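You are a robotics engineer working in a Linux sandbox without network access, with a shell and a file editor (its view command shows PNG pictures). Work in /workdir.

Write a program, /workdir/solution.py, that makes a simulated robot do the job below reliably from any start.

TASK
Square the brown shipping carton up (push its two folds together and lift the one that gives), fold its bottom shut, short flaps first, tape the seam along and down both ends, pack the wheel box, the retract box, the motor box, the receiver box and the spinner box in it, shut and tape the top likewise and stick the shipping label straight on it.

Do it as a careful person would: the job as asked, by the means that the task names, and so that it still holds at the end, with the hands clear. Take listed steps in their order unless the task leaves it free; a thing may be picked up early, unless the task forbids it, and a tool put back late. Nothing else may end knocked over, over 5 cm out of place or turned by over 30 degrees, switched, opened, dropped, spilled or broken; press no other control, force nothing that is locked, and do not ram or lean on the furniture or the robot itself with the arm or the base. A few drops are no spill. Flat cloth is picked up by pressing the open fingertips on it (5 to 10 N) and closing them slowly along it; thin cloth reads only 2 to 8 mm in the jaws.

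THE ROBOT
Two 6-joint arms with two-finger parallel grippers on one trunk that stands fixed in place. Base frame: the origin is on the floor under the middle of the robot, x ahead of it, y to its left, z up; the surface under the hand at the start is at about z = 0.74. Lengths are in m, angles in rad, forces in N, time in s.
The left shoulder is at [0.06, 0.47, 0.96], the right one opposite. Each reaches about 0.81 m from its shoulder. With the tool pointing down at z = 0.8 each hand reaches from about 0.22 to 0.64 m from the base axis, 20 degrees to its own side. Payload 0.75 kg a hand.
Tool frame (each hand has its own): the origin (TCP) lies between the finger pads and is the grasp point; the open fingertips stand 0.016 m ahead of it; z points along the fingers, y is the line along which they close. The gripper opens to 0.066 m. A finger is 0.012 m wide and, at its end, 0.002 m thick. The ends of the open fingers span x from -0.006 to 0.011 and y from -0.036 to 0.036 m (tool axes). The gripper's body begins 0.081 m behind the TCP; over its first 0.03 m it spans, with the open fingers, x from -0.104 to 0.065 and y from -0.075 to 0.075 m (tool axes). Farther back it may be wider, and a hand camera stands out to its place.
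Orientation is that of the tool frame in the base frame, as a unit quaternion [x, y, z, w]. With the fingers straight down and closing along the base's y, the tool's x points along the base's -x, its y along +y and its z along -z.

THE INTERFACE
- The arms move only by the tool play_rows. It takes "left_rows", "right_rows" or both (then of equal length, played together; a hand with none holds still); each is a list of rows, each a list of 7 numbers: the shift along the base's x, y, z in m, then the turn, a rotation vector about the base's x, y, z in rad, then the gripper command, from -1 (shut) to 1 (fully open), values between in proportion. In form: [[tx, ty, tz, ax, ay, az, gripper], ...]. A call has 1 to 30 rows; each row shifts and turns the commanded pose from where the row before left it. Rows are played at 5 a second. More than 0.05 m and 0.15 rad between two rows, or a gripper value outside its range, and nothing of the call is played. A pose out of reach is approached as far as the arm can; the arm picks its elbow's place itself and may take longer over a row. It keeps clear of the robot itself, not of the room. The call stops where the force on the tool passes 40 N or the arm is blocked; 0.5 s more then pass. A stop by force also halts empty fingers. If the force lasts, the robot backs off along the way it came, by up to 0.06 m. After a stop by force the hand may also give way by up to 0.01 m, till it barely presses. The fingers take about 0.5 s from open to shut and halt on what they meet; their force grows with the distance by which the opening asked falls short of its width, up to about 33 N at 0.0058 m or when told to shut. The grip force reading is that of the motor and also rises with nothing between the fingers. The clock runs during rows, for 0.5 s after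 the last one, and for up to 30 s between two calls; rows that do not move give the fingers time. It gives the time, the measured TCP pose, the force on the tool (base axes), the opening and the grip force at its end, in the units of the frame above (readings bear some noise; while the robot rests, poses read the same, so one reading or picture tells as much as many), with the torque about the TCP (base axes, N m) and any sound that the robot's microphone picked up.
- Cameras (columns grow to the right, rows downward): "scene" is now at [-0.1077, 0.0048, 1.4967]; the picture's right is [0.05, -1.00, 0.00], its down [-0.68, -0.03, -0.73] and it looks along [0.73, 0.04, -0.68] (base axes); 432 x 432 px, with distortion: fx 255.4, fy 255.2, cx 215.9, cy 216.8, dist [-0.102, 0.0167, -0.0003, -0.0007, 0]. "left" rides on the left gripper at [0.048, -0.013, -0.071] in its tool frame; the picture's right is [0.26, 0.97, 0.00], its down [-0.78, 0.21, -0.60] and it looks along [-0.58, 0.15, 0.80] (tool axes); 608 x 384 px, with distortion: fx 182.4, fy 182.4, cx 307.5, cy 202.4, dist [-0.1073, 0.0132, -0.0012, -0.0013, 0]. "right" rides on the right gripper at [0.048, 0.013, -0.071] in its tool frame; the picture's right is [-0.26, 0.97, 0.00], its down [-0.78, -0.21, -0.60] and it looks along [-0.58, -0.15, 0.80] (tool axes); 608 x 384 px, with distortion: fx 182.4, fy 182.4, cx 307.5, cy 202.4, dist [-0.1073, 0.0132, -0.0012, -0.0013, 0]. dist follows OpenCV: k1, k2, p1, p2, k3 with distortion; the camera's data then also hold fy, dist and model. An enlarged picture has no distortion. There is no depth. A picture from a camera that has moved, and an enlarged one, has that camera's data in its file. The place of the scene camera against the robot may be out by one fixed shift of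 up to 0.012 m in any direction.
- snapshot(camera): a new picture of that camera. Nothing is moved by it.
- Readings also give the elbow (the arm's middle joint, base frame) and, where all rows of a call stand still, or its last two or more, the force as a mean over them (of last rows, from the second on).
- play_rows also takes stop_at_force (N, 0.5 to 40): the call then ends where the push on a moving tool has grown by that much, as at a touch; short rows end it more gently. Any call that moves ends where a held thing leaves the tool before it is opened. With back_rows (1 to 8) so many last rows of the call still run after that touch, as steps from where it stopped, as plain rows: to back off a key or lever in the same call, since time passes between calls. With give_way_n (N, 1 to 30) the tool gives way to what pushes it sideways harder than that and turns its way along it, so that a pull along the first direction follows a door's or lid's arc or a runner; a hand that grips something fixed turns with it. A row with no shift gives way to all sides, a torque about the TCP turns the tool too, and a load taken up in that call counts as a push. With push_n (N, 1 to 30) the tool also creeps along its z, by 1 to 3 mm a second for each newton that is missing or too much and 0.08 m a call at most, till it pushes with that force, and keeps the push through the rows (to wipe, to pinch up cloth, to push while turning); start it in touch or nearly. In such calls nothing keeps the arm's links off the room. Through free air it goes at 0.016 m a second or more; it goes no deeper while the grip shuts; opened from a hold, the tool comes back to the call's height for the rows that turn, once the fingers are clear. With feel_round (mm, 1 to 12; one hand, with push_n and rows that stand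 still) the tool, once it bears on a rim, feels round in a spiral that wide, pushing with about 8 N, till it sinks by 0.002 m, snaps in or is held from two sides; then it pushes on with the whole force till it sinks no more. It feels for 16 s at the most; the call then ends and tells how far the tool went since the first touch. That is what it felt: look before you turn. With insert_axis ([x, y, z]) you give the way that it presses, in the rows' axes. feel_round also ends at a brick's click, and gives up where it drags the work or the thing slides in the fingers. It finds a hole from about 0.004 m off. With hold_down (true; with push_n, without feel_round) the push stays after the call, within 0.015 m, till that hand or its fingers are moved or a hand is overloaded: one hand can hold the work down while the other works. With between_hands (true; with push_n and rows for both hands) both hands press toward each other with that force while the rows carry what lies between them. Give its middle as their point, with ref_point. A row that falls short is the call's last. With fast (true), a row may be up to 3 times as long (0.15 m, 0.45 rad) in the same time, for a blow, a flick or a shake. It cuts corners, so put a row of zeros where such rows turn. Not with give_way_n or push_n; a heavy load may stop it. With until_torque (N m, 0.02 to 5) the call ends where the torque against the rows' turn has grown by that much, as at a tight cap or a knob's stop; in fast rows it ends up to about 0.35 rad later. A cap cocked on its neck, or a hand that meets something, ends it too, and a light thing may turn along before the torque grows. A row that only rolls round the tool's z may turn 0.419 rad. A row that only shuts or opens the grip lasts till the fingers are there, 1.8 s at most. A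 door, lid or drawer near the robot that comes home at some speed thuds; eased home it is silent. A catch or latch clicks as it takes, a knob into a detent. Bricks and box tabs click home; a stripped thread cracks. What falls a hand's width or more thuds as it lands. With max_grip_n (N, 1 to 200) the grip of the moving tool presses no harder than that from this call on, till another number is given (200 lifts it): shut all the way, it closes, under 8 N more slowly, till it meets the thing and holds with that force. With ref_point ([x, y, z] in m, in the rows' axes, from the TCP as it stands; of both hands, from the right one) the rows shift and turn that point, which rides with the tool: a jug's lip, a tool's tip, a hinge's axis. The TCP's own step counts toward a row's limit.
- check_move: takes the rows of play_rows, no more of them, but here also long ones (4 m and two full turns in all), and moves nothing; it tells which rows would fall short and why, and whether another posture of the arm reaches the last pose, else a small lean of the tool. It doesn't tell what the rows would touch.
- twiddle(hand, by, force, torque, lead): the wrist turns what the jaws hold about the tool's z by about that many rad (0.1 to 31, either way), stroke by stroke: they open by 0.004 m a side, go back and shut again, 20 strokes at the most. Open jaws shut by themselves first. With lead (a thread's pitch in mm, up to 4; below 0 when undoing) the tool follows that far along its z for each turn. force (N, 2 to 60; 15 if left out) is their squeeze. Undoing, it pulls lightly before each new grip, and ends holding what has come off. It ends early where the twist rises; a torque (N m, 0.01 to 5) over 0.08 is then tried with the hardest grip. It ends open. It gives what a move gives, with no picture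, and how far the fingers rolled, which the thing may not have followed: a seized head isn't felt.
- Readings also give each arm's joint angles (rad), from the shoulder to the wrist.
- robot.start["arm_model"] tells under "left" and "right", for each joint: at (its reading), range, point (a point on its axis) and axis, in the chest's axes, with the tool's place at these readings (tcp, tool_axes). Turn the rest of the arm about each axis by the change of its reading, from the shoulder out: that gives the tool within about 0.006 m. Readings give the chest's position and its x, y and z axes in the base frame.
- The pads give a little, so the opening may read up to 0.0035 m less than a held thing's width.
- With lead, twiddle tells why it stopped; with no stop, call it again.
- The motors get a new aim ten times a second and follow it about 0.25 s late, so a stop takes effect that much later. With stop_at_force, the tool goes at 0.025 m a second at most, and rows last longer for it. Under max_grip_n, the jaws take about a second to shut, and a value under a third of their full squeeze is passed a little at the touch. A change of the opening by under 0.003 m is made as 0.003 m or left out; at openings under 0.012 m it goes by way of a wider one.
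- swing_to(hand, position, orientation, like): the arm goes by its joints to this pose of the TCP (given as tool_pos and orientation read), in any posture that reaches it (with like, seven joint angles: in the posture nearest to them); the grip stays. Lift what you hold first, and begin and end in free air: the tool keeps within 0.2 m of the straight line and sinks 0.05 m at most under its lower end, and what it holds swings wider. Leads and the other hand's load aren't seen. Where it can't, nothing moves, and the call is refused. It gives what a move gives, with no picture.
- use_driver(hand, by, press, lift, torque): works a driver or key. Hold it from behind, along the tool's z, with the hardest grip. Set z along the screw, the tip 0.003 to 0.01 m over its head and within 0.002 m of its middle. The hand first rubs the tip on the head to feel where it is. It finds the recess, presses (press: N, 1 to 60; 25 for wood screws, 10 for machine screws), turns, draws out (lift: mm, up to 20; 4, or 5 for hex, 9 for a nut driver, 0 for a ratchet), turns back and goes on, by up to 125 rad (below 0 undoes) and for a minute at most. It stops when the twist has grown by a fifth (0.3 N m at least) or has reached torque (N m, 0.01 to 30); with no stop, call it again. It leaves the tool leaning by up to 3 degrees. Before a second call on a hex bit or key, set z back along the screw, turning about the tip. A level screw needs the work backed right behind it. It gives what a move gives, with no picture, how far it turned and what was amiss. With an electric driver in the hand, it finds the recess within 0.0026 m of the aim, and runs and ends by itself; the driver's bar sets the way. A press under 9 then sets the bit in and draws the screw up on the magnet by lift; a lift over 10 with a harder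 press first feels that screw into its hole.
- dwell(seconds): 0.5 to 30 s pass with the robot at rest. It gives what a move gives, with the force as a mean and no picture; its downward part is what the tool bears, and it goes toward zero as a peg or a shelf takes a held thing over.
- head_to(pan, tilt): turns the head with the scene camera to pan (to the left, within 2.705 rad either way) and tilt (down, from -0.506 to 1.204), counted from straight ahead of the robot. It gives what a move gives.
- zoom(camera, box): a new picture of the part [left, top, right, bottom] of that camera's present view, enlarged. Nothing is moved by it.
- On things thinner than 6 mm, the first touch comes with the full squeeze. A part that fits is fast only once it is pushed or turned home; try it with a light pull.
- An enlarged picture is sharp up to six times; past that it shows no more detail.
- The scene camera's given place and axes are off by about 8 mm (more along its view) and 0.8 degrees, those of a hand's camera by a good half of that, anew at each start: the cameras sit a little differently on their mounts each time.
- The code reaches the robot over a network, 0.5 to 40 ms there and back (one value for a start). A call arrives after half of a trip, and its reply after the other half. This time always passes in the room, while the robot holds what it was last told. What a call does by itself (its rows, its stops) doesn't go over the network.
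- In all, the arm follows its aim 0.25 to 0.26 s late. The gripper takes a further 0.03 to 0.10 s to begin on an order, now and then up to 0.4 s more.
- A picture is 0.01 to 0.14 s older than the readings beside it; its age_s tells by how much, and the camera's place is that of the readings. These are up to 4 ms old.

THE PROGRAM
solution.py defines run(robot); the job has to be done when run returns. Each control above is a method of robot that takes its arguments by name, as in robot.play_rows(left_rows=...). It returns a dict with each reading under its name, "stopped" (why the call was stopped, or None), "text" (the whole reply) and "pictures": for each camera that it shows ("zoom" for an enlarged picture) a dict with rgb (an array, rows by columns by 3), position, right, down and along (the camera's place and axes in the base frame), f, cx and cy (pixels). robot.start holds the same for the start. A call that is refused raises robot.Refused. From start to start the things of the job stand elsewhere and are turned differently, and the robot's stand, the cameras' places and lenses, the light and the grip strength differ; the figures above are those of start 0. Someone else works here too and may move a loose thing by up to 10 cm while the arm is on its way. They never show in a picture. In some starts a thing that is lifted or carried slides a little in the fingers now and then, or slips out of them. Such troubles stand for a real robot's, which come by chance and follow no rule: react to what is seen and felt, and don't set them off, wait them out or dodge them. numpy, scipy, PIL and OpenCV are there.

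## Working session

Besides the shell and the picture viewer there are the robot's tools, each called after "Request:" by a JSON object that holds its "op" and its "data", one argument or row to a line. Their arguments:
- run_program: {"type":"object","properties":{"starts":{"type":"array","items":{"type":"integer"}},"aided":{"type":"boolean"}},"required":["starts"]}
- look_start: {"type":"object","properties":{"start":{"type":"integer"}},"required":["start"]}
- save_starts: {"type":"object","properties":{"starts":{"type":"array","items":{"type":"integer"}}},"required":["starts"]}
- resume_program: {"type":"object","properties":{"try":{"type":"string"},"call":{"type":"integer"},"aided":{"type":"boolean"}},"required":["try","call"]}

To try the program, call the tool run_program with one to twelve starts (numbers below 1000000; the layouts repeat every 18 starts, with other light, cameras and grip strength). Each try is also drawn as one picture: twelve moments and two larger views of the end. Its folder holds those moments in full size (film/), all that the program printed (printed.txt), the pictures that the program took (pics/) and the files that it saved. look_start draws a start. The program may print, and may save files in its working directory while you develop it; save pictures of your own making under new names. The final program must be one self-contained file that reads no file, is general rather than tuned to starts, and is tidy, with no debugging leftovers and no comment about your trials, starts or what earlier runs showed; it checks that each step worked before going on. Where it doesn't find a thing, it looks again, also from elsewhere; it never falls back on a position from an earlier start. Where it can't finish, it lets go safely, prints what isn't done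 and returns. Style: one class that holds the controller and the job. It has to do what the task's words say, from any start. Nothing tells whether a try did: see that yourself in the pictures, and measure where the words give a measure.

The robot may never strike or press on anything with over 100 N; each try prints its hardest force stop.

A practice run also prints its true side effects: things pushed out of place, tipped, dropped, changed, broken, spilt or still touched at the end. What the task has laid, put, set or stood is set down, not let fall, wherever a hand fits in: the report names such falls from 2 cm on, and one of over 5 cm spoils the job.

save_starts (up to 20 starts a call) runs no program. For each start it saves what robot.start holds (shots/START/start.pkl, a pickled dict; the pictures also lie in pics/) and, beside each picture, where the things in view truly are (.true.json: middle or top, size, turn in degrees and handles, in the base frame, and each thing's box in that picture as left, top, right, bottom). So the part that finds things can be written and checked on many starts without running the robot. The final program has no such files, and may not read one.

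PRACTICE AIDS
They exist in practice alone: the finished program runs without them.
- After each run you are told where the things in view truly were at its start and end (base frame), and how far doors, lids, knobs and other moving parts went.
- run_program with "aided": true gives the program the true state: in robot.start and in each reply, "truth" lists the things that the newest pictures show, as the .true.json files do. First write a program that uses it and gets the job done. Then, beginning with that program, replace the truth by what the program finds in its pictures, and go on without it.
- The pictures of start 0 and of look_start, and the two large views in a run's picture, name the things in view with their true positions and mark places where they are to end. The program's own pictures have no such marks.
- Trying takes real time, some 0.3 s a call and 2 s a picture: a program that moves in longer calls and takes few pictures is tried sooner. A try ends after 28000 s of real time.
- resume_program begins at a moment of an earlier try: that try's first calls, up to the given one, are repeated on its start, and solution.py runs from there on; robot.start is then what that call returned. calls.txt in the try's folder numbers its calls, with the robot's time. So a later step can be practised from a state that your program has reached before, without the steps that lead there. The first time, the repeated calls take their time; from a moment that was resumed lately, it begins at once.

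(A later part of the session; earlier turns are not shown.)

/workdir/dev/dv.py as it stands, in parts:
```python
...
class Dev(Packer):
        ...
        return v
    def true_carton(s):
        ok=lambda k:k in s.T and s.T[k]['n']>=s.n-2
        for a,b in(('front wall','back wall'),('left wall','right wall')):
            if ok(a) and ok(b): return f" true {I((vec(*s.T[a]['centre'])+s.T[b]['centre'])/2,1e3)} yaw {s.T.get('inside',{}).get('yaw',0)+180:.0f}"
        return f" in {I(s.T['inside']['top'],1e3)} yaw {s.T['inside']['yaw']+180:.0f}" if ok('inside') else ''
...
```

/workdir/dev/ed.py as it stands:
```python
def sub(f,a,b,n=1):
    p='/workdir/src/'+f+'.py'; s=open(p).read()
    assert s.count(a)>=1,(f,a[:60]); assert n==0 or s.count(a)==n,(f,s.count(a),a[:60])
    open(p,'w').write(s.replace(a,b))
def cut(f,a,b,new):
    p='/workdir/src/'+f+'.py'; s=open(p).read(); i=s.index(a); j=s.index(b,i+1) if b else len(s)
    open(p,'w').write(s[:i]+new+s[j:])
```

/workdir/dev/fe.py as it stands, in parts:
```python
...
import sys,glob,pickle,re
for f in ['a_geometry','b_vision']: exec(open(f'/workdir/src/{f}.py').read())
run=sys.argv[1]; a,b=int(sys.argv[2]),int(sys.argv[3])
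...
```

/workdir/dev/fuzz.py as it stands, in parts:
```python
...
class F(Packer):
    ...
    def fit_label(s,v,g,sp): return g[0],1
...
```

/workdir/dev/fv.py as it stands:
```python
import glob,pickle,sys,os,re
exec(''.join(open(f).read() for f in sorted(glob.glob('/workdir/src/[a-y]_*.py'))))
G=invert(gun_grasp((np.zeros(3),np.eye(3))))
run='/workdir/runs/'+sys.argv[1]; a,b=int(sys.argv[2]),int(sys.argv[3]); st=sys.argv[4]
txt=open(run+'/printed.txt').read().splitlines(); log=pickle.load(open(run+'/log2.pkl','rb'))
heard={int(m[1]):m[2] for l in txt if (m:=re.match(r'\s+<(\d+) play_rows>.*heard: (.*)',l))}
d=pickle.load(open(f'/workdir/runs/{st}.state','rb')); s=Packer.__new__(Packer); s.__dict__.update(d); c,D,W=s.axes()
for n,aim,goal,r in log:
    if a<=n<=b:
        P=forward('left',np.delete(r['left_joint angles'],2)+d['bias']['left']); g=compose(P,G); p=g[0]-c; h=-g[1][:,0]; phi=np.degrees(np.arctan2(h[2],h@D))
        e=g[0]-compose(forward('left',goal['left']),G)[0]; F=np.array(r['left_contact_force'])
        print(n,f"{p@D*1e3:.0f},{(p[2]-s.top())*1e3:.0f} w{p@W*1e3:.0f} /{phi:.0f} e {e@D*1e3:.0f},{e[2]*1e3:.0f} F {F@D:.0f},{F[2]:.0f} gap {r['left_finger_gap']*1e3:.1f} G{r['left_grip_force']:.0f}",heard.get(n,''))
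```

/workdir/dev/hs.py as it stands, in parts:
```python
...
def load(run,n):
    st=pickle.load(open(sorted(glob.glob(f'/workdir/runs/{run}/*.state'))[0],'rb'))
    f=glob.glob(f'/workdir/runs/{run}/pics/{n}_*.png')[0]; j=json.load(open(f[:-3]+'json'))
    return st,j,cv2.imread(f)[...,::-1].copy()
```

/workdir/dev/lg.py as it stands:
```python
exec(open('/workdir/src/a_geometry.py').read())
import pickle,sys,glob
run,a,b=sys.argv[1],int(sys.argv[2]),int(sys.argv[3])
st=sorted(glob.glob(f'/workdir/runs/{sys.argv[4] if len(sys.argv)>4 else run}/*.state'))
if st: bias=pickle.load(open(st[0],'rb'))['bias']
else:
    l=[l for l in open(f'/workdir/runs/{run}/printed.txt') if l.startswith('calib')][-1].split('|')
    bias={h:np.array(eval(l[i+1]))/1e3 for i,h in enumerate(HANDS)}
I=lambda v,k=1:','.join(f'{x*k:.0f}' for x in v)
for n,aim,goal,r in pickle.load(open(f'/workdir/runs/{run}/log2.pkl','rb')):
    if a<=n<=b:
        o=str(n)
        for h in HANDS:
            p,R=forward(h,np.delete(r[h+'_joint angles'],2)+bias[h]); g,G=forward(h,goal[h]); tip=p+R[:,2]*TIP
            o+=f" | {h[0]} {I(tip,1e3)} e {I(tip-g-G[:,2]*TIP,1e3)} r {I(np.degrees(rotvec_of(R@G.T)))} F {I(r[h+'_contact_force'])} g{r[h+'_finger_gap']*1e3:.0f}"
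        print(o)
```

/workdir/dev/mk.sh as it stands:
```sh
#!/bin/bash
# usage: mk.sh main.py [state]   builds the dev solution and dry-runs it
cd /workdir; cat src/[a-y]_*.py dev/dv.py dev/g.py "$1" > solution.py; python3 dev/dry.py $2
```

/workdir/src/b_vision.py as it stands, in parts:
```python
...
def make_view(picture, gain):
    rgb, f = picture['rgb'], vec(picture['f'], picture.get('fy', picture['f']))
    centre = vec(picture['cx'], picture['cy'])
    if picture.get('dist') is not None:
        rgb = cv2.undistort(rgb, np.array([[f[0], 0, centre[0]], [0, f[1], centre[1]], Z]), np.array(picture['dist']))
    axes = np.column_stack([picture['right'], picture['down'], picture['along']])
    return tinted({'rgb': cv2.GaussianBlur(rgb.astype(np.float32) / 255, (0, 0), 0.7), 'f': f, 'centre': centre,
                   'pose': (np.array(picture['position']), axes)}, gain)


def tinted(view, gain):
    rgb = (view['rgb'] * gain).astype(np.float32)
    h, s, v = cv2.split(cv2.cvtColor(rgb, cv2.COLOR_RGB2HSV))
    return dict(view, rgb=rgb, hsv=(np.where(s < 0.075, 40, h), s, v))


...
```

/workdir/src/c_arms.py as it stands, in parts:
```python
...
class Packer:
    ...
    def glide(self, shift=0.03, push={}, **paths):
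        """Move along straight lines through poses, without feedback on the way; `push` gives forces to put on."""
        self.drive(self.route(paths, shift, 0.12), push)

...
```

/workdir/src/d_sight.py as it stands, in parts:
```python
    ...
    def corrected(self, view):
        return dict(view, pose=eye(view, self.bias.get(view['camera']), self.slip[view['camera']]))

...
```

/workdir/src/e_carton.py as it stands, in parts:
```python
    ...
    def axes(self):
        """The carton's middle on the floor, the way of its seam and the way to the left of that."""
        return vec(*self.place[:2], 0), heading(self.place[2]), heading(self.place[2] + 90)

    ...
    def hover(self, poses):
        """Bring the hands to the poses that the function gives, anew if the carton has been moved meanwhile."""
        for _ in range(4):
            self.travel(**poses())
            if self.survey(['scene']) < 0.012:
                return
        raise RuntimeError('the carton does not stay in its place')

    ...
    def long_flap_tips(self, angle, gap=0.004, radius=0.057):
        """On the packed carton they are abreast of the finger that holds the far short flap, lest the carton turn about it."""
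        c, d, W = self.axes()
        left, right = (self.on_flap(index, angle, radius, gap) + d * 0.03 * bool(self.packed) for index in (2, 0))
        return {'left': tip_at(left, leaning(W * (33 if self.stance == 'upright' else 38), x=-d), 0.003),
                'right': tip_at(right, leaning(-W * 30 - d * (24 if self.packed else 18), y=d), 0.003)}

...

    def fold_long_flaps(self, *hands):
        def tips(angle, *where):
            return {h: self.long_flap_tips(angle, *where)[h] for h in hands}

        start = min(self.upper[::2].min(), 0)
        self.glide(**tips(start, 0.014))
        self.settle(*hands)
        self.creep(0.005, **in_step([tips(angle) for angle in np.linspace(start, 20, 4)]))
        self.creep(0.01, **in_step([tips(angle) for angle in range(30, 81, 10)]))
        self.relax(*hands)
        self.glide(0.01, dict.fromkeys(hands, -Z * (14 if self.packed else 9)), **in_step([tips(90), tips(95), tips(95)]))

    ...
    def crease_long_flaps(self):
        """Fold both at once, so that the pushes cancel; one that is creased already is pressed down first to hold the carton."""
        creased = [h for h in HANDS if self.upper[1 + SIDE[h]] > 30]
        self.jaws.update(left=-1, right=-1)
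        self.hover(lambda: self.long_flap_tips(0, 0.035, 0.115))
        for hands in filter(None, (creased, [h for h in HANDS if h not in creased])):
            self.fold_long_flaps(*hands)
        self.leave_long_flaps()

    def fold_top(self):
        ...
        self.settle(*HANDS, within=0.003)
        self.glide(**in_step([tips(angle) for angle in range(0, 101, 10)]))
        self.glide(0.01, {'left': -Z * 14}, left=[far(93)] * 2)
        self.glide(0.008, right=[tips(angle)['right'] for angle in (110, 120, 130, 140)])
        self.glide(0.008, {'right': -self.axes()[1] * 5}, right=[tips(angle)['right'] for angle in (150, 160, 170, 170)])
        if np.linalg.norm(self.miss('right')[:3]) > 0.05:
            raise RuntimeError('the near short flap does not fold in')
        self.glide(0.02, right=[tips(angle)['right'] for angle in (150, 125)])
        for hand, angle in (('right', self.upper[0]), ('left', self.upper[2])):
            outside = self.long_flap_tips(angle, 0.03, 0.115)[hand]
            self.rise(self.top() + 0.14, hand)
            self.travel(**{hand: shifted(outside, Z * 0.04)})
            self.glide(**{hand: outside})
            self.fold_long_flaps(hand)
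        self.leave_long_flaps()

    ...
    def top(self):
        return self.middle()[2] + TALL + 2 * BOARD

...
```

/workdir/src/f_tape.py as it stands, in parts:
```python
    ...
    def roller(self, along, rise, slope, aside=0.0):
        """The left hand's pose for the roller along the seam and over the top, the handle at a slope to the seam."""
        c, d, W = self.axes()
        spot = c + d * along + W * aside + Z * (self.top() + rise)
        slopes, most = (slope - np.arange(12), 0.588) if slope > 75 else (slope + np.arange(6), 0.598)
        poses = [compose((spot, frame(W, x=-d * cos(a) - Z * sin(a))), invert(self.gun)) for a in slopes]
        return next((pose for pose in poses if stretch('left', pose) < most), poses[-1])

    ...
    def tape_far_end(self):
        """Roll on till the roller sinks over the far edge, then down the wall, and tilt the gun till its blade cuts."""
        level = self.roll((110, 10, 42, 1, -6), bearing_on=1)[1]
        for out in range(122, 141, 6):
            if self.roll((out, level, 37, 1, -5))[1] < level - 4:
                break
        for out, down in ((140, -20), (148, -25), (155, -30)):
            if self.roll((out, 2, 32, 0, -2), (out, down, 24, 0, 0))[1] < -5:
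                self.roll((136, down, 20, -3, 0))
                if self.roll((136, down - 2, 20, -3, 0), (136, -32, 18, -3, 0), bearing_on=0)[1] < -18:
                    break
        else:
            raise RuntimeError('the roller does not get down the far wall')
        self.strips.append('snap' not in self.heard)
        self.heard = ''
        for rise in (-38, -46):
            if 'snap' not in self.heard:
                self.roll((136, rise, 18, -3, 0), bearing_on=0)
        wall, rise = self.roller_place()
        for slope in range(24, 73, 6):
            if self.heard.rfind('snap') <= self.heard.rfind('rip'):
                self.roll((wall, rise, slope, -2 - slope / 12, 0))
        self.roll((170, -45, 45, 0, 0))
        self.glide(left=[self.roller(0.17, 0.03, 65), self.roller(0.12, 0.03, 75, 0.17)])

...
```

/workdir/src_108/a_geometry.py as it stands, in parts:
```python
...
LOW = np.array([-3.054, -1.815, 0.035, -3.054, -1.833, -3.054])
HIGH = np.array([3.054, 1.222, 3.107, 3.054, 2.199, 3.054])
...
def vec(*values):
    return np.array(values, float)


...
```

```bash
cd /workdir && cat > /tmp/e.py <<'EOF'
exec(open('dev/ed.py').read())
sub('b_vision','''    axes = np.column_stack([picture['right'], picture['down'], picture['along']])
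    return tinted({'rgb': cv2.GaussianBlur(rgb.astype(np.float32) / 255, (0, 0), 0.7), 'f': f, 'centre': centre,
                   'pose': (np.array(picture['position']), axes)}, gain)
''','''    axes = np.column_stack([picture['right'], picture['down'], picture['along']])
    rgb = rgb.astype(np.float32) / 255
    overexposed = (rgb[..., np.argmin(gain)] > 0.96) & (rgb.min(axis=2) > 0.72)
    rgb[overexposed] = (rgb[overexposed] * gain).max(axis=1, keepdims=True) / gain
    return tinted({'rgb': cv2.GaussianBlur(rgb, (0, 0), 0.7), 'f': f, 'centre': centre, 'pose': (np.array(picture['position']), axes)}, gain)
''')
EOF
python /tmp/e.py; cat > dev/lq.py <<'EOF'
"""offline: label check quality on the last zoom of whole runs"""
import glob,json,pickle,sys,os
from PIL import Image
exec(''.join(open(f).read() for f in sorted(glob.glob(f'/workdir/{sys.argv[1]}/[a-y]_*.py'))))
o=[]
for run in sorted(glob.glob('/workdir/runs/117_start*')+glob.glob('/workdir/runs/108_start*')+glob.glob('/workdir/runs/100_start*')):
    txt=open(run+'/printed.txt').read()
    if 'ALL DONE' not in txt and 'label does not lie' not in txt: continue
    st=sorted(glob.glob(run+'/*.state'))[-1]; s=Packer.__new__(Packer); s.__dict__.update(pickle.load(open(st,'rb')))
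    f=max(glob.glob(run+'/pics/*_zoom.json'),key=lambda f:int(os.path.basename(f).split('_')[0])); j=json.load(open(f)); j['rgb']=np.asarray(Image.open(f[:-4]+'png').convert('RGB'))
    v=make_view(j,s.gain['scene']); v.update(camera='scene',joints=None,mount=v['pose']); v=s.corrected(v)
    c,d,W=s.axes(); guess=np.r_[(c+W*0.043)[:2],s.place[2],s.top()]
    p,q=s.fit_label(v,[guess],vec(0.01,0.01,6,0.0001)); o.append(f"{run[-2:]}:{q:.2f}/{p[2]-s.place[2]:.0f}")
print(' '.join(o))
EOF
python dev/lq.py src_108; python dev/lq.py src
```

```text
50:1.00/-1 51:1.00/1 52:1.00/-3 57:1.00/0 58:1.00/-2 59:1.00/1 62:1.00/-0 66:1.00/-0 67:1.00/1 68:1.00/-0 69:1.00/-0 72:0.49/-0 73:1.00/0 75:1.00/-0 76:1.00/0 77:1.00/-0 78:1.00/-0 80:1.00/0 81:1.00/0 82:1.00/-0 83:1.00/-0
50:1.00/-1 51:1.00/1 52:1.00/-3 57:1.00/0 58:1.00/-2 59:1.00/1 62:1.00/-0 66:1.00/-0 67:1.00/1 68:1.00/-0 69:1.00/-0 72:1.00/-0 73:1.00/0 75:1.00/-0 76:1.00/0 77:1.00/-0 78:1.00/-0 80:1.00/0 81:1.00/0 82:1.00/-0 83:1.00/-0
```

```bash
cd /workdir && python dev/fv.py 117_start72 757 774 117_start72/23hold; grep -a -v "^ *$" runs/117_start76/printed.txt | awk '/SAVED .*stow/{n++} n>=5' | cut -c1-170 | grep -v "heard: rip" | head -42
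```

```text
757 -37,10 w34 /91 e 5,2 F -3,7 gap 21.8 G25 rip
758 31,10 w34 /75 e -4,1 F -2,6 gap 21.8 G25 rip, rip
759 107,1 w36 /50 e 5,-7 F -6,-1 gap 22.4 G25 rip, rip
760 140,-1 w37 /42 e 7,-15 F -9,-5 gap 21.8 G24 
761 147,-3 w35 /33 e -1,-7 F -11,-4 gap 21.8 G25 
762 143,-19 w37 /23 e -5,0 F -13,-3 gap 21.8 G25 
763 135,-21 w37 /19 e -9,-1 F -10,-1 gap 22.1 G25 
764 130,-27 w39 /19 e -4,-4 F 19,-9 gap 22.8 G25 snap, rip
765 127,-31 w36 /18 e -3,2 F 3,-1 gap 23.1 G24 rip
766 128,-35 w36 /18 e 1,4 F 8,-1 gap 23.1 G25 
767 127,-46 w37 /18 e -0,0 F -4,-0 gap 23.4 G24 snap, rip
768 124,-52 w39 /23 e -3,-6 F 20,-9 gap 23.8 G25 
769 122,-49 w40 /29 e -5,-5 F 18,-8 gap 23.8 G26 
770 117,-46 w39 /35 e -10,-3 F 16,-7 gap 24.8 G25 
771 116,-47 w41 /40 e -10,-4 F 17,-7 gap 24.8 G25 snap
772 172,-42 w37 /44 e -6,-0 F -9,-5 gap 23.4 G24 
773 166,-64 w47 /49 e 41,-100 F -6,-4 gap 23.4 G25 
774 168,-64 w48 /48 e 2,0 F -5,-5 gap 23.4 G25 
SAVED 19stow 732 t 764
   [735] f217 see1 q0.92 369,60,40,89 u -14,-0,3,2: ktf=-14 ftf=-16 lbf=90 lw=92 rbf=90 true 365,64,792 yaw 41
  <775 play_rows> stopped in row 1 (left hand): the force on the tool passed its limit at 42 N (the readings are from after the stop); the commanded pose is now the measu
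Trouble: a move was cut short (stopped in row 1 (left hand): the force on the tool passed its limit at 42 N (the readings are from after the stop); the commanded pose is 
   [786] f228 see3 q0.78 327,110,36,90 u 52,89,2,90: ktf=-14 ftf=50 lbf=90 ltf=86 lw=92 in 321,112,748 yaw 36
   [788] f229 see1 q0.83 327,111,36,89 u 52,89,2,90: ktf=-14 ftf=50 lbf=90 ltf=86 lw=92 rtf=91 true 324,114,792 yaw 36
  <793 play_rows> stopped in row 3 (right hand): the held thing left the tool; the commanded pose is now the measured one
   [800] f230 see3 q0.76 363,60,40,89 u 52,89,-9,91: ktf=-12 ftf=49 lbf=90 ltf=85 lw=92 in 357,60,748 yaw 40
   [802] f231 see1 q0.91 362,60,40,89 u 52,89,-10,91: kbf=90 ktf=-12 fbf=90 ftf=49 lbf=90 ltf=85 lw=92 rtf=91 in 357,60,748 yaw 40
   [854] f236 see3 q0.83 362,59,40,89 u 56,91,49,91: ktf=46 ftf=53 lbf=90 ltf=89 lw=92 in 356,59,748 yaw 40
SAVED 20crease 854 t 913
SAVED 21fold 854 t 913
   [856] f237 see1 q0.98 363,59,40,89 u 56,91,48,91: kbf=90 ktf=46 ftf=53 lbf=90 ltf=89 lw=92 rtf=91 in 356,59,748 yaw 40
   [863] f238 see1 q0.97 363,58,40,89 u 90,90,90,90: kbf=90 ktf=89 fbf=90 ftf=90 lbf=90 ltf=90 lw=92 rtf=91 in 356,59,748 yaw 40
SAVED 22hold 863 t 926
Trouble: the tape does not take hold on the near wall.
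   [905] f256 see3 q0.86 362,60,40,89 u 56,90,54,91: kbf=90 ktf=52 ftf=53 lbf=90 ltf=89 lw=92 in 357,60,748 yaw 41
   [907] f257 see1 q0.99 363,60,40,89 u 56,90,53,91: kbf=90 ktf=52 fbf=90 ftf=53 lbf=90 ltf=89 lw=92 rtf=91 in 357,60,748 yaw 41
   [914] f258 see1 q0.98 363,59,41,89 u 90,90,90,90: kbf=90 ktf=89 fbf=90 ftf=90 lbf=90 ltf=90 lw=92 rbf=90 rtf=91 in 357,60,748 yaw 41
SAVED 23hold 914 t 997
  <960 play_rows> heard: snap, rip
  <964 play_rows> heard: snap
   [980] f267 see3 q0.83 364,58,41,90 u 96,92,85,95: kbf=90 ktf=90 ftf=90 lbf=90 ltf=90 lw=92 rtf=91
SAVED 24tape 980 t 1097
   tape far ################# ok [True]
   tape near #######.....##### ok [True]
   [1000] f270 see1 q0.96 364,59,41,90 u 96,92,86,95: kbf=90 ktf=90 fbf=90 ftf=90 lbf=90 ltf=90 lw=92 rbf=90 rtf=91 true 360,62,792 yaw 41
   [1014] f272 see3 q0.85 364,57,41,90 u 96,92,85,95: kbf=90 ktf=90 ftf=90 lbf=90 ltf=90 lw=92 rtf=91
   [1029] f273 see3 q0.83 364,57,41,90 u 96,92,85,95: kbf=90 ktf=90 ftf=90 lbf=90 ltf=90 lw=92 rtf=91
[1031] end label s,w,z -2,48,-4 yaw -0 tilt 0 ft [0.845, 0.845] age 0 e -2,-1,-2 F 6,-2,3
SAVED 25stick 1032 t 1166
ALL DONE
```

```bash
cd /workdir && python - <<'EOF'
import pickle,glob,numpy as np
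exec(open('/workdir/src/a_geometry.py').read())
np.set_printoptions(precision=2,suppress=True)
for run,a,b in (('117_start72',770,775),('117_start73',667,671),('117_start76',772,776)):
    for n,aim,goal,r in pickle.load(open(f'runs/{run}/log2.pkl','rb')):
        if a<=n<=b: print(run[-2:],n,np.delete(r['left_joint angles'],2),goal['left'],np.round(r['left_tool_pos'],3),r['left_contact_force'],r['left_wrist_torque'],round(r['clock'],1))
print(LOW,HIGH)
EOF
python dev/lg.py 117_start76 762 776
```

```text
72 770 [ 0.16  0.79  1.1   1.1   1.4  -0.68] [ 0.16  0.77  1.1   1.1   1.39 -0.67] [0.57 0.21 0.94] [19.7, 1.5, -6.8] [0.49, -1.01, 0.01] 905.9
72 771 [ 0.2   0.69  1.19  1.04  1.32 -0.69] [ 0.2   0.67  1.19  1.04  1.31 -0.7 ] [0.56 0.2  0.95] [19.9, 1.8, -6.6] [0.53, -0.97, -0.01] 907.0
72 772 [ 0.14  0.77  0.98  0.98  1.39 -0.65] [ 0.15  0.76  0.98  0.98  1.39 -0.65] [0.59 0.23 0.96] [-13.6, 2.8, -4.6] [0.09, -0.32, 0.16] 908.8
72 773 [ 0.2   0.73  1.06  0.88  1.32 -0.64] [ 0.3  -0.28  1.94  0.61  1.06 -0.69] [0.58 0.21 0.95] [-9.2, 2.5, -4.2] [0.26, -0.32, 0.11] 909.9
72 774 [ 0.2   0.73  1.05  0.88  1.32 -0.64] [ 0.2   0.73  1.05  0.89  1.34 -0.63] [0.58 0.21 0.95] [-7.1, 1.7, -4.6] [0.27, -0.36, 0.13] 912.1
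72 775 [ 0.2   0.66  0.83  0.86  1.51 -0.39] [ 0.2   0.62  0.89  0.86  1.51 -0.42] [0.57 0.21 1.05] [3.8, -1.1, -7.2] [0.01, -0.39, 0.13] 914.0
73 667 [ 0.08  0.71  1.13  1.1   1.33 -0.73] [ 0.1   0.7   1.13  1.09  1.29 -0.78] [0.6  0.25 0.97] [-12.1, -0.5, -3.7] [0.16, -0.31, 0.13] 791.4
73 668 [ 0.21 -0.32  2.    0.76  1.06 -0.79] [ 0.23 -0.32  2.02  0.74  1.01 -0.81] [0.37 0.28 1.09] [7.4, -2.3, -2.4] [0.02, -0.24, 0.17] 794.4
73 669 [ 0.21 -0.32  2.    0.76  1.06 -0.79] [ 0.23 -0.32  2.02  0.74  1.01 -0.81] [0.37 0.28 1.09] [6.2, -2.6, -2.8] [0.0, -0.21, 0.15] 795.4
73 670 [ 0.21 -0.32  2.01  0.76  1.06 -0.79] [ 0.23 -0.32  2.02  0.74  1.01 -0.81] [0.37 0.28 1.09] [5.0, -0.8, -3.7] [0.03, -0.19, 0.1] 800.9
73 671 [ 0.45  0.07  1.51  0.25  2.04 -2.54] [ 0.46  0.05  1.53  0.26  1.98 -2.57] [0.3  0.3  1.08] [-5.9, 4.3, -7.9] [-0.23, -0.01, 0.06] 805.5
76 772 [ 0.88 -0.21  2.04 -0.05  0.76  1.53] [ 0.86 -0.21  2.06  0.01  0.72  1.56] [0.32 0.17 1.02] [4.8, -4.8, 2.0] [0.06, 0.16, 0.03] 818.6
76 773 [ 0.88 -0.16  2.14 -0.05  0.62  1.53] [ 0.86 -0.16  2.15  0.01  0.57  1.56] [0.31 0.17 0.97] [1.2, -0.9, 2.2] [0.05, 0.1, 0.01] 819.6
76 774 [ 0.87 -0.1   2.26 -0.04  0.36  1.53] [ 0.86 -0.05  2.28  0.01  0.33  1.55] [0.32 0.17 0.94] [-3.8, 3.8, 26.8] [-0.23, 0.05, -0.07] 820.7
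76 775 [ 0.87 -0.09  2.26 -0.04  0.35  1.55] [ 0.86 -0.05  2.28  0.01  0.33  1.55] [0.32 0.17 0.93] [-0.8, 0.9, -0.3] [-0.28, 0.07, 0.1] 821.7
76 776 [ 0.87 -0.09  2.26 -0.04  0.36  1.55] [ 0.87 -0.1   2.27 -0.02  0.32  1.62] [0.32 0.17 0.93] [-0.2, 0.3, -4.4] [-0.05, 0.0, 0.07] 823.0
[-3.05 -1.81  0.04 -3.05 -1.83 -3.05] [3.05 1.22 3.11 3.05 2.2  3.05]
762 | l 387,132,838 e -2,4,-4 r 1,0,0 F 1,0,12 g0 | r 444,21,903 e 3,-1,4 r 0,-0,-0 F -5,-11,1 g0
763 | l 387,132,838 e -2,4,-4 r 1,0,0 F 1,1,14 g0 | r 442,24,902 e 4,-1,3 r 0,-0,-0 F 4,-3,5 g0
764 | l 387,132,838 e -2,4,-4 r 1,0,0 F 1,0,13 g0 | r 439,28,895 e 7,-4,-0 r 0,-0,-1 F -2,-10,3 g0
765 | l 387,132,838 e -2,4,-4 r 1,0,0 F 1,0,14 g0 | r 433,35,890 e 7,-4,0 r 0,0,-1 F -0,-9,4 g0
766 | l 387,132,838 e -3,4,-4 r 1,1,0 F 0,-0,14 g0 | r 427,43,883 e 5,-2,-0 r 0,-0,-1 F 7,-4,6 g0
767 | l 386,132,838 e -3,4,-4 r 1,1,0 F -0,-1,13 g0 | r 416,51,874 e -1,2,-2 r -0,-0,0 F 8,-3,5 g0
768 | l 386,132,838 e -3,4,-4 r 1,1,0 F -0,-1,13 g0 | r 412,55,868 e -2,2,1 r 0,-0,0 F 7,-4,7 g0
769 | l 386,132,838 e -3,4,-4 r 1,1,0 F -3,1,14 g0 | r 402,63,858 e -10,8,0 r 0,-0,1 F 6,-2,7 g0
770 | l 386,132,838 e -3,4,-4 r 1,1,0 F 0,-0,12 g0 | r 396,64,844 e -15,7,2 r 0,1,1 F -1,0,29 g0
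771 | l 388,130,972 e -1,2,-2 r 2,1,-0 F 1,-1,-4 g0 | r 396,64,845 e -15,7,2 r 0,1,1 F -4,-2,31 g0
772 | l 323,164,1007 e -0,-1,5 r 0,-1,0 F 5,-5,2 g0 | r 396,64,845 e -15,8,2 r 1,1,1 F -4,-1,30 g0
773 | l 322,164,965 e -1,-0,3 r 0,-1,0 F 1,-1,2 g0 | r 396,64,845 e -15,8,2 r 1,1,1 F -4,-1,32 g0
774 | l 326,159,927 e 5,-9,30 r -3,-3,0 F -4,4,27 g0 | r 396,64,844 e -15,7,1 r 1,1,1 F -2,0,30 g0
775 | l 326,158,924 e 6,-9,27 r -4,-2,2 F -1,1,-0 g0 | r 395,65,846 e -16,8,3 r 1,1,1 F -3,-4,2 g0
776 | l 324,160,922 e -2,1,-2 r 1,0,-0 F -0,0,-4 g20 | r 402,64,851 e -9,8,8 r 1,1,1 F 2,-0,2 g20
```

```bash
cd /workdir && cat > /tmp/e.py <<'EOF'
exec(open('dev/ed.py').read())
sub('e_carton','''    def fold_long_flaps(self, *hands):
        def tips(angle, *where):
            return {h: self.long_flap_tips(angle, *where)[h] for h in hands}

        start = min(self.upper[::2].min(), 0)
        self.glide(**tips(start, 0.014))
''','''    def flare(self):
        """The outermost angle at which a long flap may stand."""
        return min(self.upper[::2].min(), -15 if self.packed else 0)

    def fold_long_flaps(self, *hands):
        def tips(angle, *where):
            return {h: self.long_flap_tips(angle, *where)[h] for h in hands}

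        start = self.flare()
        self.glide(**tips(start, 0.014))
''')
sub('e_carton','''        self.hover(lambda: self.long_flap_tips(0, 0.035, 0.115))''','''        self.hover(lambda: self.long_flap_tips(self.flare(), 0.03, 0.115))''')
sub('e_carton','''        for hand, angle in (('right', self.upper[0]), ('left', self.upper[2])):
            outside = self.long_flap_tips(angle, 0.03, 0.115)[hand]
''','''        for hand in ('right', 'left'):
            outside = self.long_flap_tips(self.flare(), 0.03, 0.115)[hand]
''')
sub('e_carton','''self.hover(lambda: self.long_flap_tips(self.flare(), 0.03, 0.115))''','''self.hover(lambda: self.long_flap_tips(self.flare(), 0.035, 0.115))''')
sub('f_tape','''        self.glide(left=[self.roller(0.17, 0.03, 65), self.roller(0.12, 0.03, 75, 0.17)])''','''        self.glide(0.015, left=self.roller(0.17, 0.03, 65))
        self.glide(left=self.roller(0.12, 0.03, 75, 0.17))''')
EOF
python /tmp/e.py; python dev/fv.py 117_start76 881 889 117_start76/22hold; python dev/fv.py 117_start76 932 940 117_start76/23hold;  python dev/fuzz.py top,fold 2>&1 | tail -5
```

```text
881 -131,-35 w-8 /112 e 3,1 F -10,2 gap 21.6 G33 
882 -129,-36 w-6 /112 e 2,-0 F -11,2 gap 21.6 G34 
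883 -125,-33 w3 /111 e 4,-17 F -11,-8 gap 21.8 G33 
884 -125,-17 w3 /109 e 4,-16 F -7,-9 gap 21.8 G33 
885 -165,-6 w-0 /104 e -8,-10 F 3,-8 gap 21.8 G32 
886 -167,-5 w-1 /104 e -9,-9 F 2,-7 gap 21.8 G33 
887 -155,9 w-0 /106 e 2,-15 F -0,-9 gap 21.8 G34 
888 -156,11 w-1 /105 e 1,-14 F -1,-8 gap 21.8 G33 
889 -155,102 w-3 /106 e 2,-13 F 9,-10 gap 21.8 G33 
932 -131,-36 w-3 /112 e 5,-2 F -11,-1 gap 21.6 G33 rip
933 -130,-36 w-1 /112 e 1,-1 F -12,-1 gap 21.6 G33 
934 -126,-24 w4 /110 e 3,-9 F -6,-9 gap 21.8 G33 
935 -125,-10 w4 /109 e 4,-11 F -6,-10 gap 21.8 G33 rip
936 -99,12 w-5 /110 e 30,-4 F 1,-8 gap 21.8 G33 rip
937 -105,23 w-4 /107 e 23,-4 F -8,-4 gap 21.8 G33 
938 -102,29 w-5 /103 e -0,-5 F -8,-3 gap 21.8 G32 
939 -107,25 w-2 /102 e -6,-5 F -7,-2 gap 21.8 G33 
940 -104,28 w-2 /102 e -2,-3 F -6,-4 gap 21.8 G33 
== top 25
  jump left return_gun:1309 12 [0.55 0.28 0.77] [364.  56.  40.  89.]
  jump left take_gun:1296 23 [0.49 0.3  0.77] [371.  59.  43.  89.]
== fold 25
```

```bash
cd /workdir && wc -l src/*.py && cat dev/whole.sh && cat dev/final.sh && cat dev/sum.sh && cat dev/pr.sh
```

```text
  173 src/a_geometry.py
  231 src/b_vision.py
  237 src/c_arms.py
  156 src/d_sight.py
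  435 src/e_carton.py
  228 src/f_tape.py
  227 src/g_pack.py
  112 src/h_label.py
   61 src/y_job.py
    4 src/z_run.py
 1864 total
#!/bin/bash
cd /workdir; cat dev/p1.py dev/full.py > dev/m8.py; printf 'def main(robot,S):\n    s=Dev(robot); S.append(s); job(s)\n' >> dev/m8.py;  bash dev/mk.sh dev/m8.py | grep -v 'left q'
#!/bin/bash
cd /workdir; cat src/*.py > solution.py; python3 -c "import ast;ast.parse(open('solution.py').read())"; python3 -m pyflakes solution.py 2>/dev/null; wc solution.py; md5sum solution.py
#!/bin/bash
# short summary of each start of a run
for d in /workdir/runs/$1_start*; do echo "== $(basename $d): $(grep SAVED $d/printed.txt | awk '{printf "%s ",$2}' | sed 's/[0-9][0-9]//g') [$(grep SAVED $d/printed.txt | tail -1 | cut -d' ' -f2-)]"; grep -v '^ *$' $d/printed.txt | grep 'leant\|GAVE\|stopped\|thud\|Error\|ALL DONE\|OOR\|Stopped\|Trouble\|label s\|snap, rip\|Refused' | sed 's/; the commanded pose is now the measured one//; s/ play_rows>/>/' | cut -c1-150 | tail -${N:-5}; done
#!/bin/bash
for n in "$@"; do for d in /workdir/runs/${n}_start*; do echo "== $(basename $d)"; grep -v '^ *$\|see1\|SAVED' $d/printed.txt | sed 's/; the commanded pose is now the measured one//; s/ play_rows>/>/; s/ age 0 g 66 hand.*//; s/ (the readings are from after the stop)//; s/: [klfr][a-z]*=.*\( in\| true\)/\1/' | awk '/heard: rip(, rip)*$/{printf "r";next}{print}' | cut -c1-${W:-130}; done; done
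```

```bash
cd /workdir && bash dev/whole.sh; cat dev/bx.py | head -40; cat dev/full.py
```

```text
dry ok 587
"""offline test of hand-camera box fits on saved pictures"""
import glob,json,pickle,sys,os,re
from PIL import Image
exec(''.join(open(f).read() for f in sorted(glob.glob('/workdir/src/[a-y]_*.py'))))
class R: pass
def samples():
    out=[]
    for run in sorted(glob.glob('/workdir/runs/108_start*')+glob.glob('/workdir/runs/10[0-4]_start*')):
        if not os.path.exists(run+'/log2.pkl'): continue
        txt=open(run+'/printed.txt').read().splitlines(); log=pickle.load(open(run+'/log2.pkl','rb'))
        saves=[(l.split()[1],int(l.split()[2])) for l in txt if l.startswith('SAVED')]
        st=[s for s in saves if 'flare' in s[0] or 'stow' in s[0]]
        if not st or 'flare' not in st[0][0]: continue
        pics={int(os.path.basename(f)[:-11]):f for f in glob.glob(run+'/pics/*_right.json')}
        for k,(nm,n0) in enumerate(st[:5]):
            name=list(BOXES)[k]; n1=st[k+1][1] if k+1<len(st) else n0+60
            d=pickle.load(open(f'{run}/{nm}.state','rb')); t=d['T'].get(name+' box')
            if not t: continue
            truths=[(n0,vec(*t['centre'][:2],t['yaw']))]
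            for l in txt:
                if m:=re.match(r'\[(\d+)\] drawn '+name+r' (-?\d+),(-?\d+),\d+ yaw (\S+)',l): truths.append((int(m[1]),vec(int(m[2])/1e3,int(m[3])/1e3,float(m[4]))))
            ent=[e for e in log if n0<e[0]<n1]
            if not ent: continue
            cams=np.array([vec(*e[3]['right_tool_pos'])+Rotation.from_quat(e[3]['right_orientation']).apply([0.048,0.013,-0.071]) for e in ent])
            for m0 in sorted(pics):
                pic=json.load(open(pics[m0])); dd=np.linalg.norm(cams-pic['position'],axis=1)
                if dd.min()>0.0015: continue
                i=min(np.where(dd<dd.min()+0.0004)[0],key=lambda i:abs(ent[i][0]-m0)); n,r=ent[i][0],ent[i][3]; P=vec(*r['right_tool_pos']); T=[x for m,x in truths if m<=n][-1]
                if P[2]>0.87 or np.linalg.norm(P[:2]-T[:2])>0.07: continue
                pic['rgb']=np.array(Image.open(pics[m0][:-4]+'png').convert('RGB'))
                v=make_view(pic,d['gain']['right']); j=np.delete(r['right_joint angles'],2)
                v.update(camera='right',joints=j,mount=compose(invert(forward('right',j)),v['pose']))
                v['pose']=eye(v,d['bias']['right'],d['slip']['right'])
                cov=paint([project(v,placed(flat_pose(*T,TABLE+BOXES[name][2]/2),CUBE*BOXES[name]))][0][None],v['rgb'].shape[:2])>0
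                if '100_start48' in run or (likeness(v,name)[cov]>0).mean()<0.25: continue
                out.append((os.path.basename(run),n,name,v,np.r_[T,TABLE+BOXES[name][2]/2]))
    return out
def drawn(view,drawing):
    o=(np.clip(view['rgb'],0,1)*255).astype(np.uint8).copy()
    for s in drawing: cv2.polylines(o,[cv2.convexHull((np.clip(s,-1e4,1e4)*16).astype(np.int32))],True,(0,255,0),1,cv2.LINE_AA,4)
STEPS=['calibrate','slide_flat','pop_open','stand_up','twist_square','start_short_flaps','fold_short_flaps','carry','crease_long_flaps','hold_long_flaps','tape_seam','roll_over','flare_long_flaps','stow_box','fold_top','stick_label']
def wrapstep(name):
    f=getattr(Dev,name)
    def g(s,*a,**k):
        r=f(s,*a,**k); s.v['k']=s.v.get('k',0)+1
        if name=='stow_box': boxline(s,a[0],'stowed')
        if name=='stick_label': labline(s,'end')
        if name in('stick_label',): s.peek(s.middle(),0.4,f'{name}{s.v["k"]}')
        s.save(f'{s.v["k"]:02d}{name.split("_")[0]}'); return r
    setattr(Dev,name,g)
for _n in STEPS: wrapstep(_n)
def job(s,first=0,last=99):
    steps=sum(s.plan().values(),[])
    for step in steps[first:last]:
        if DRY: step[0](*step[1:])
        elif not s.attempt(*step): print('GAVE UP'); s.let_go(); return
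    print('ALL DONE')
_ts=Dev.tape_shows
def ts(s,view,marks):
    far=marks[0][0]>0; r=_ts(s,view,marks)
    if not DRY:
        Image.fromarray((np.clip(view['rgb'],0,1)*255).astype(np.uint8)).save(f'tape{s.n}.jpg')
        print('   tape', 'far' if far else 'near', ''.join('#' if b else '.' for b in _ts(s,view,[((1 if far else -1)*0.124,-k/1e3) for k in range(5,90,5)])), 'ok' if r.all() else ''.join('#' if b else '.' for b in r), s.strips)
    return r|DRY
Dev.tape_shows=ts
if DRY:
    Dev.span=lambda s:(0.41 if s.jaws['left']<0 and s.target('right')[0][2]<0.82 else 0.39); _i=Dev.insist
    Dev.insist=lambda s,a,d,f:(a(),d())
    _tw=Dev.pop_open
if DRY:
    def _ta(s,*a):
        if not a: s.stance,s.place,s.upper,s.lower=s.expected[-1]
    Dev.tell_apart=_ta
    Dev.roller_place=lambda s:vec(-110,5)*(1 if s.v.setdefault('rp',0)>=0 else 1) if s.target('left')[0][0]<0.36 else vec(136,-45)
```

```bash
cd /workdir && (nice -n 19 timeout 1500 python3 dev/bx.py > /tmp/bx.txt 2>&1; nice -n 19 timeout 1200 python3 dev/bh.py > /tmp/bh.txt 2>&1) > /dev/null 2>&1 &
sleep 1; echo started
```

```text
started
```

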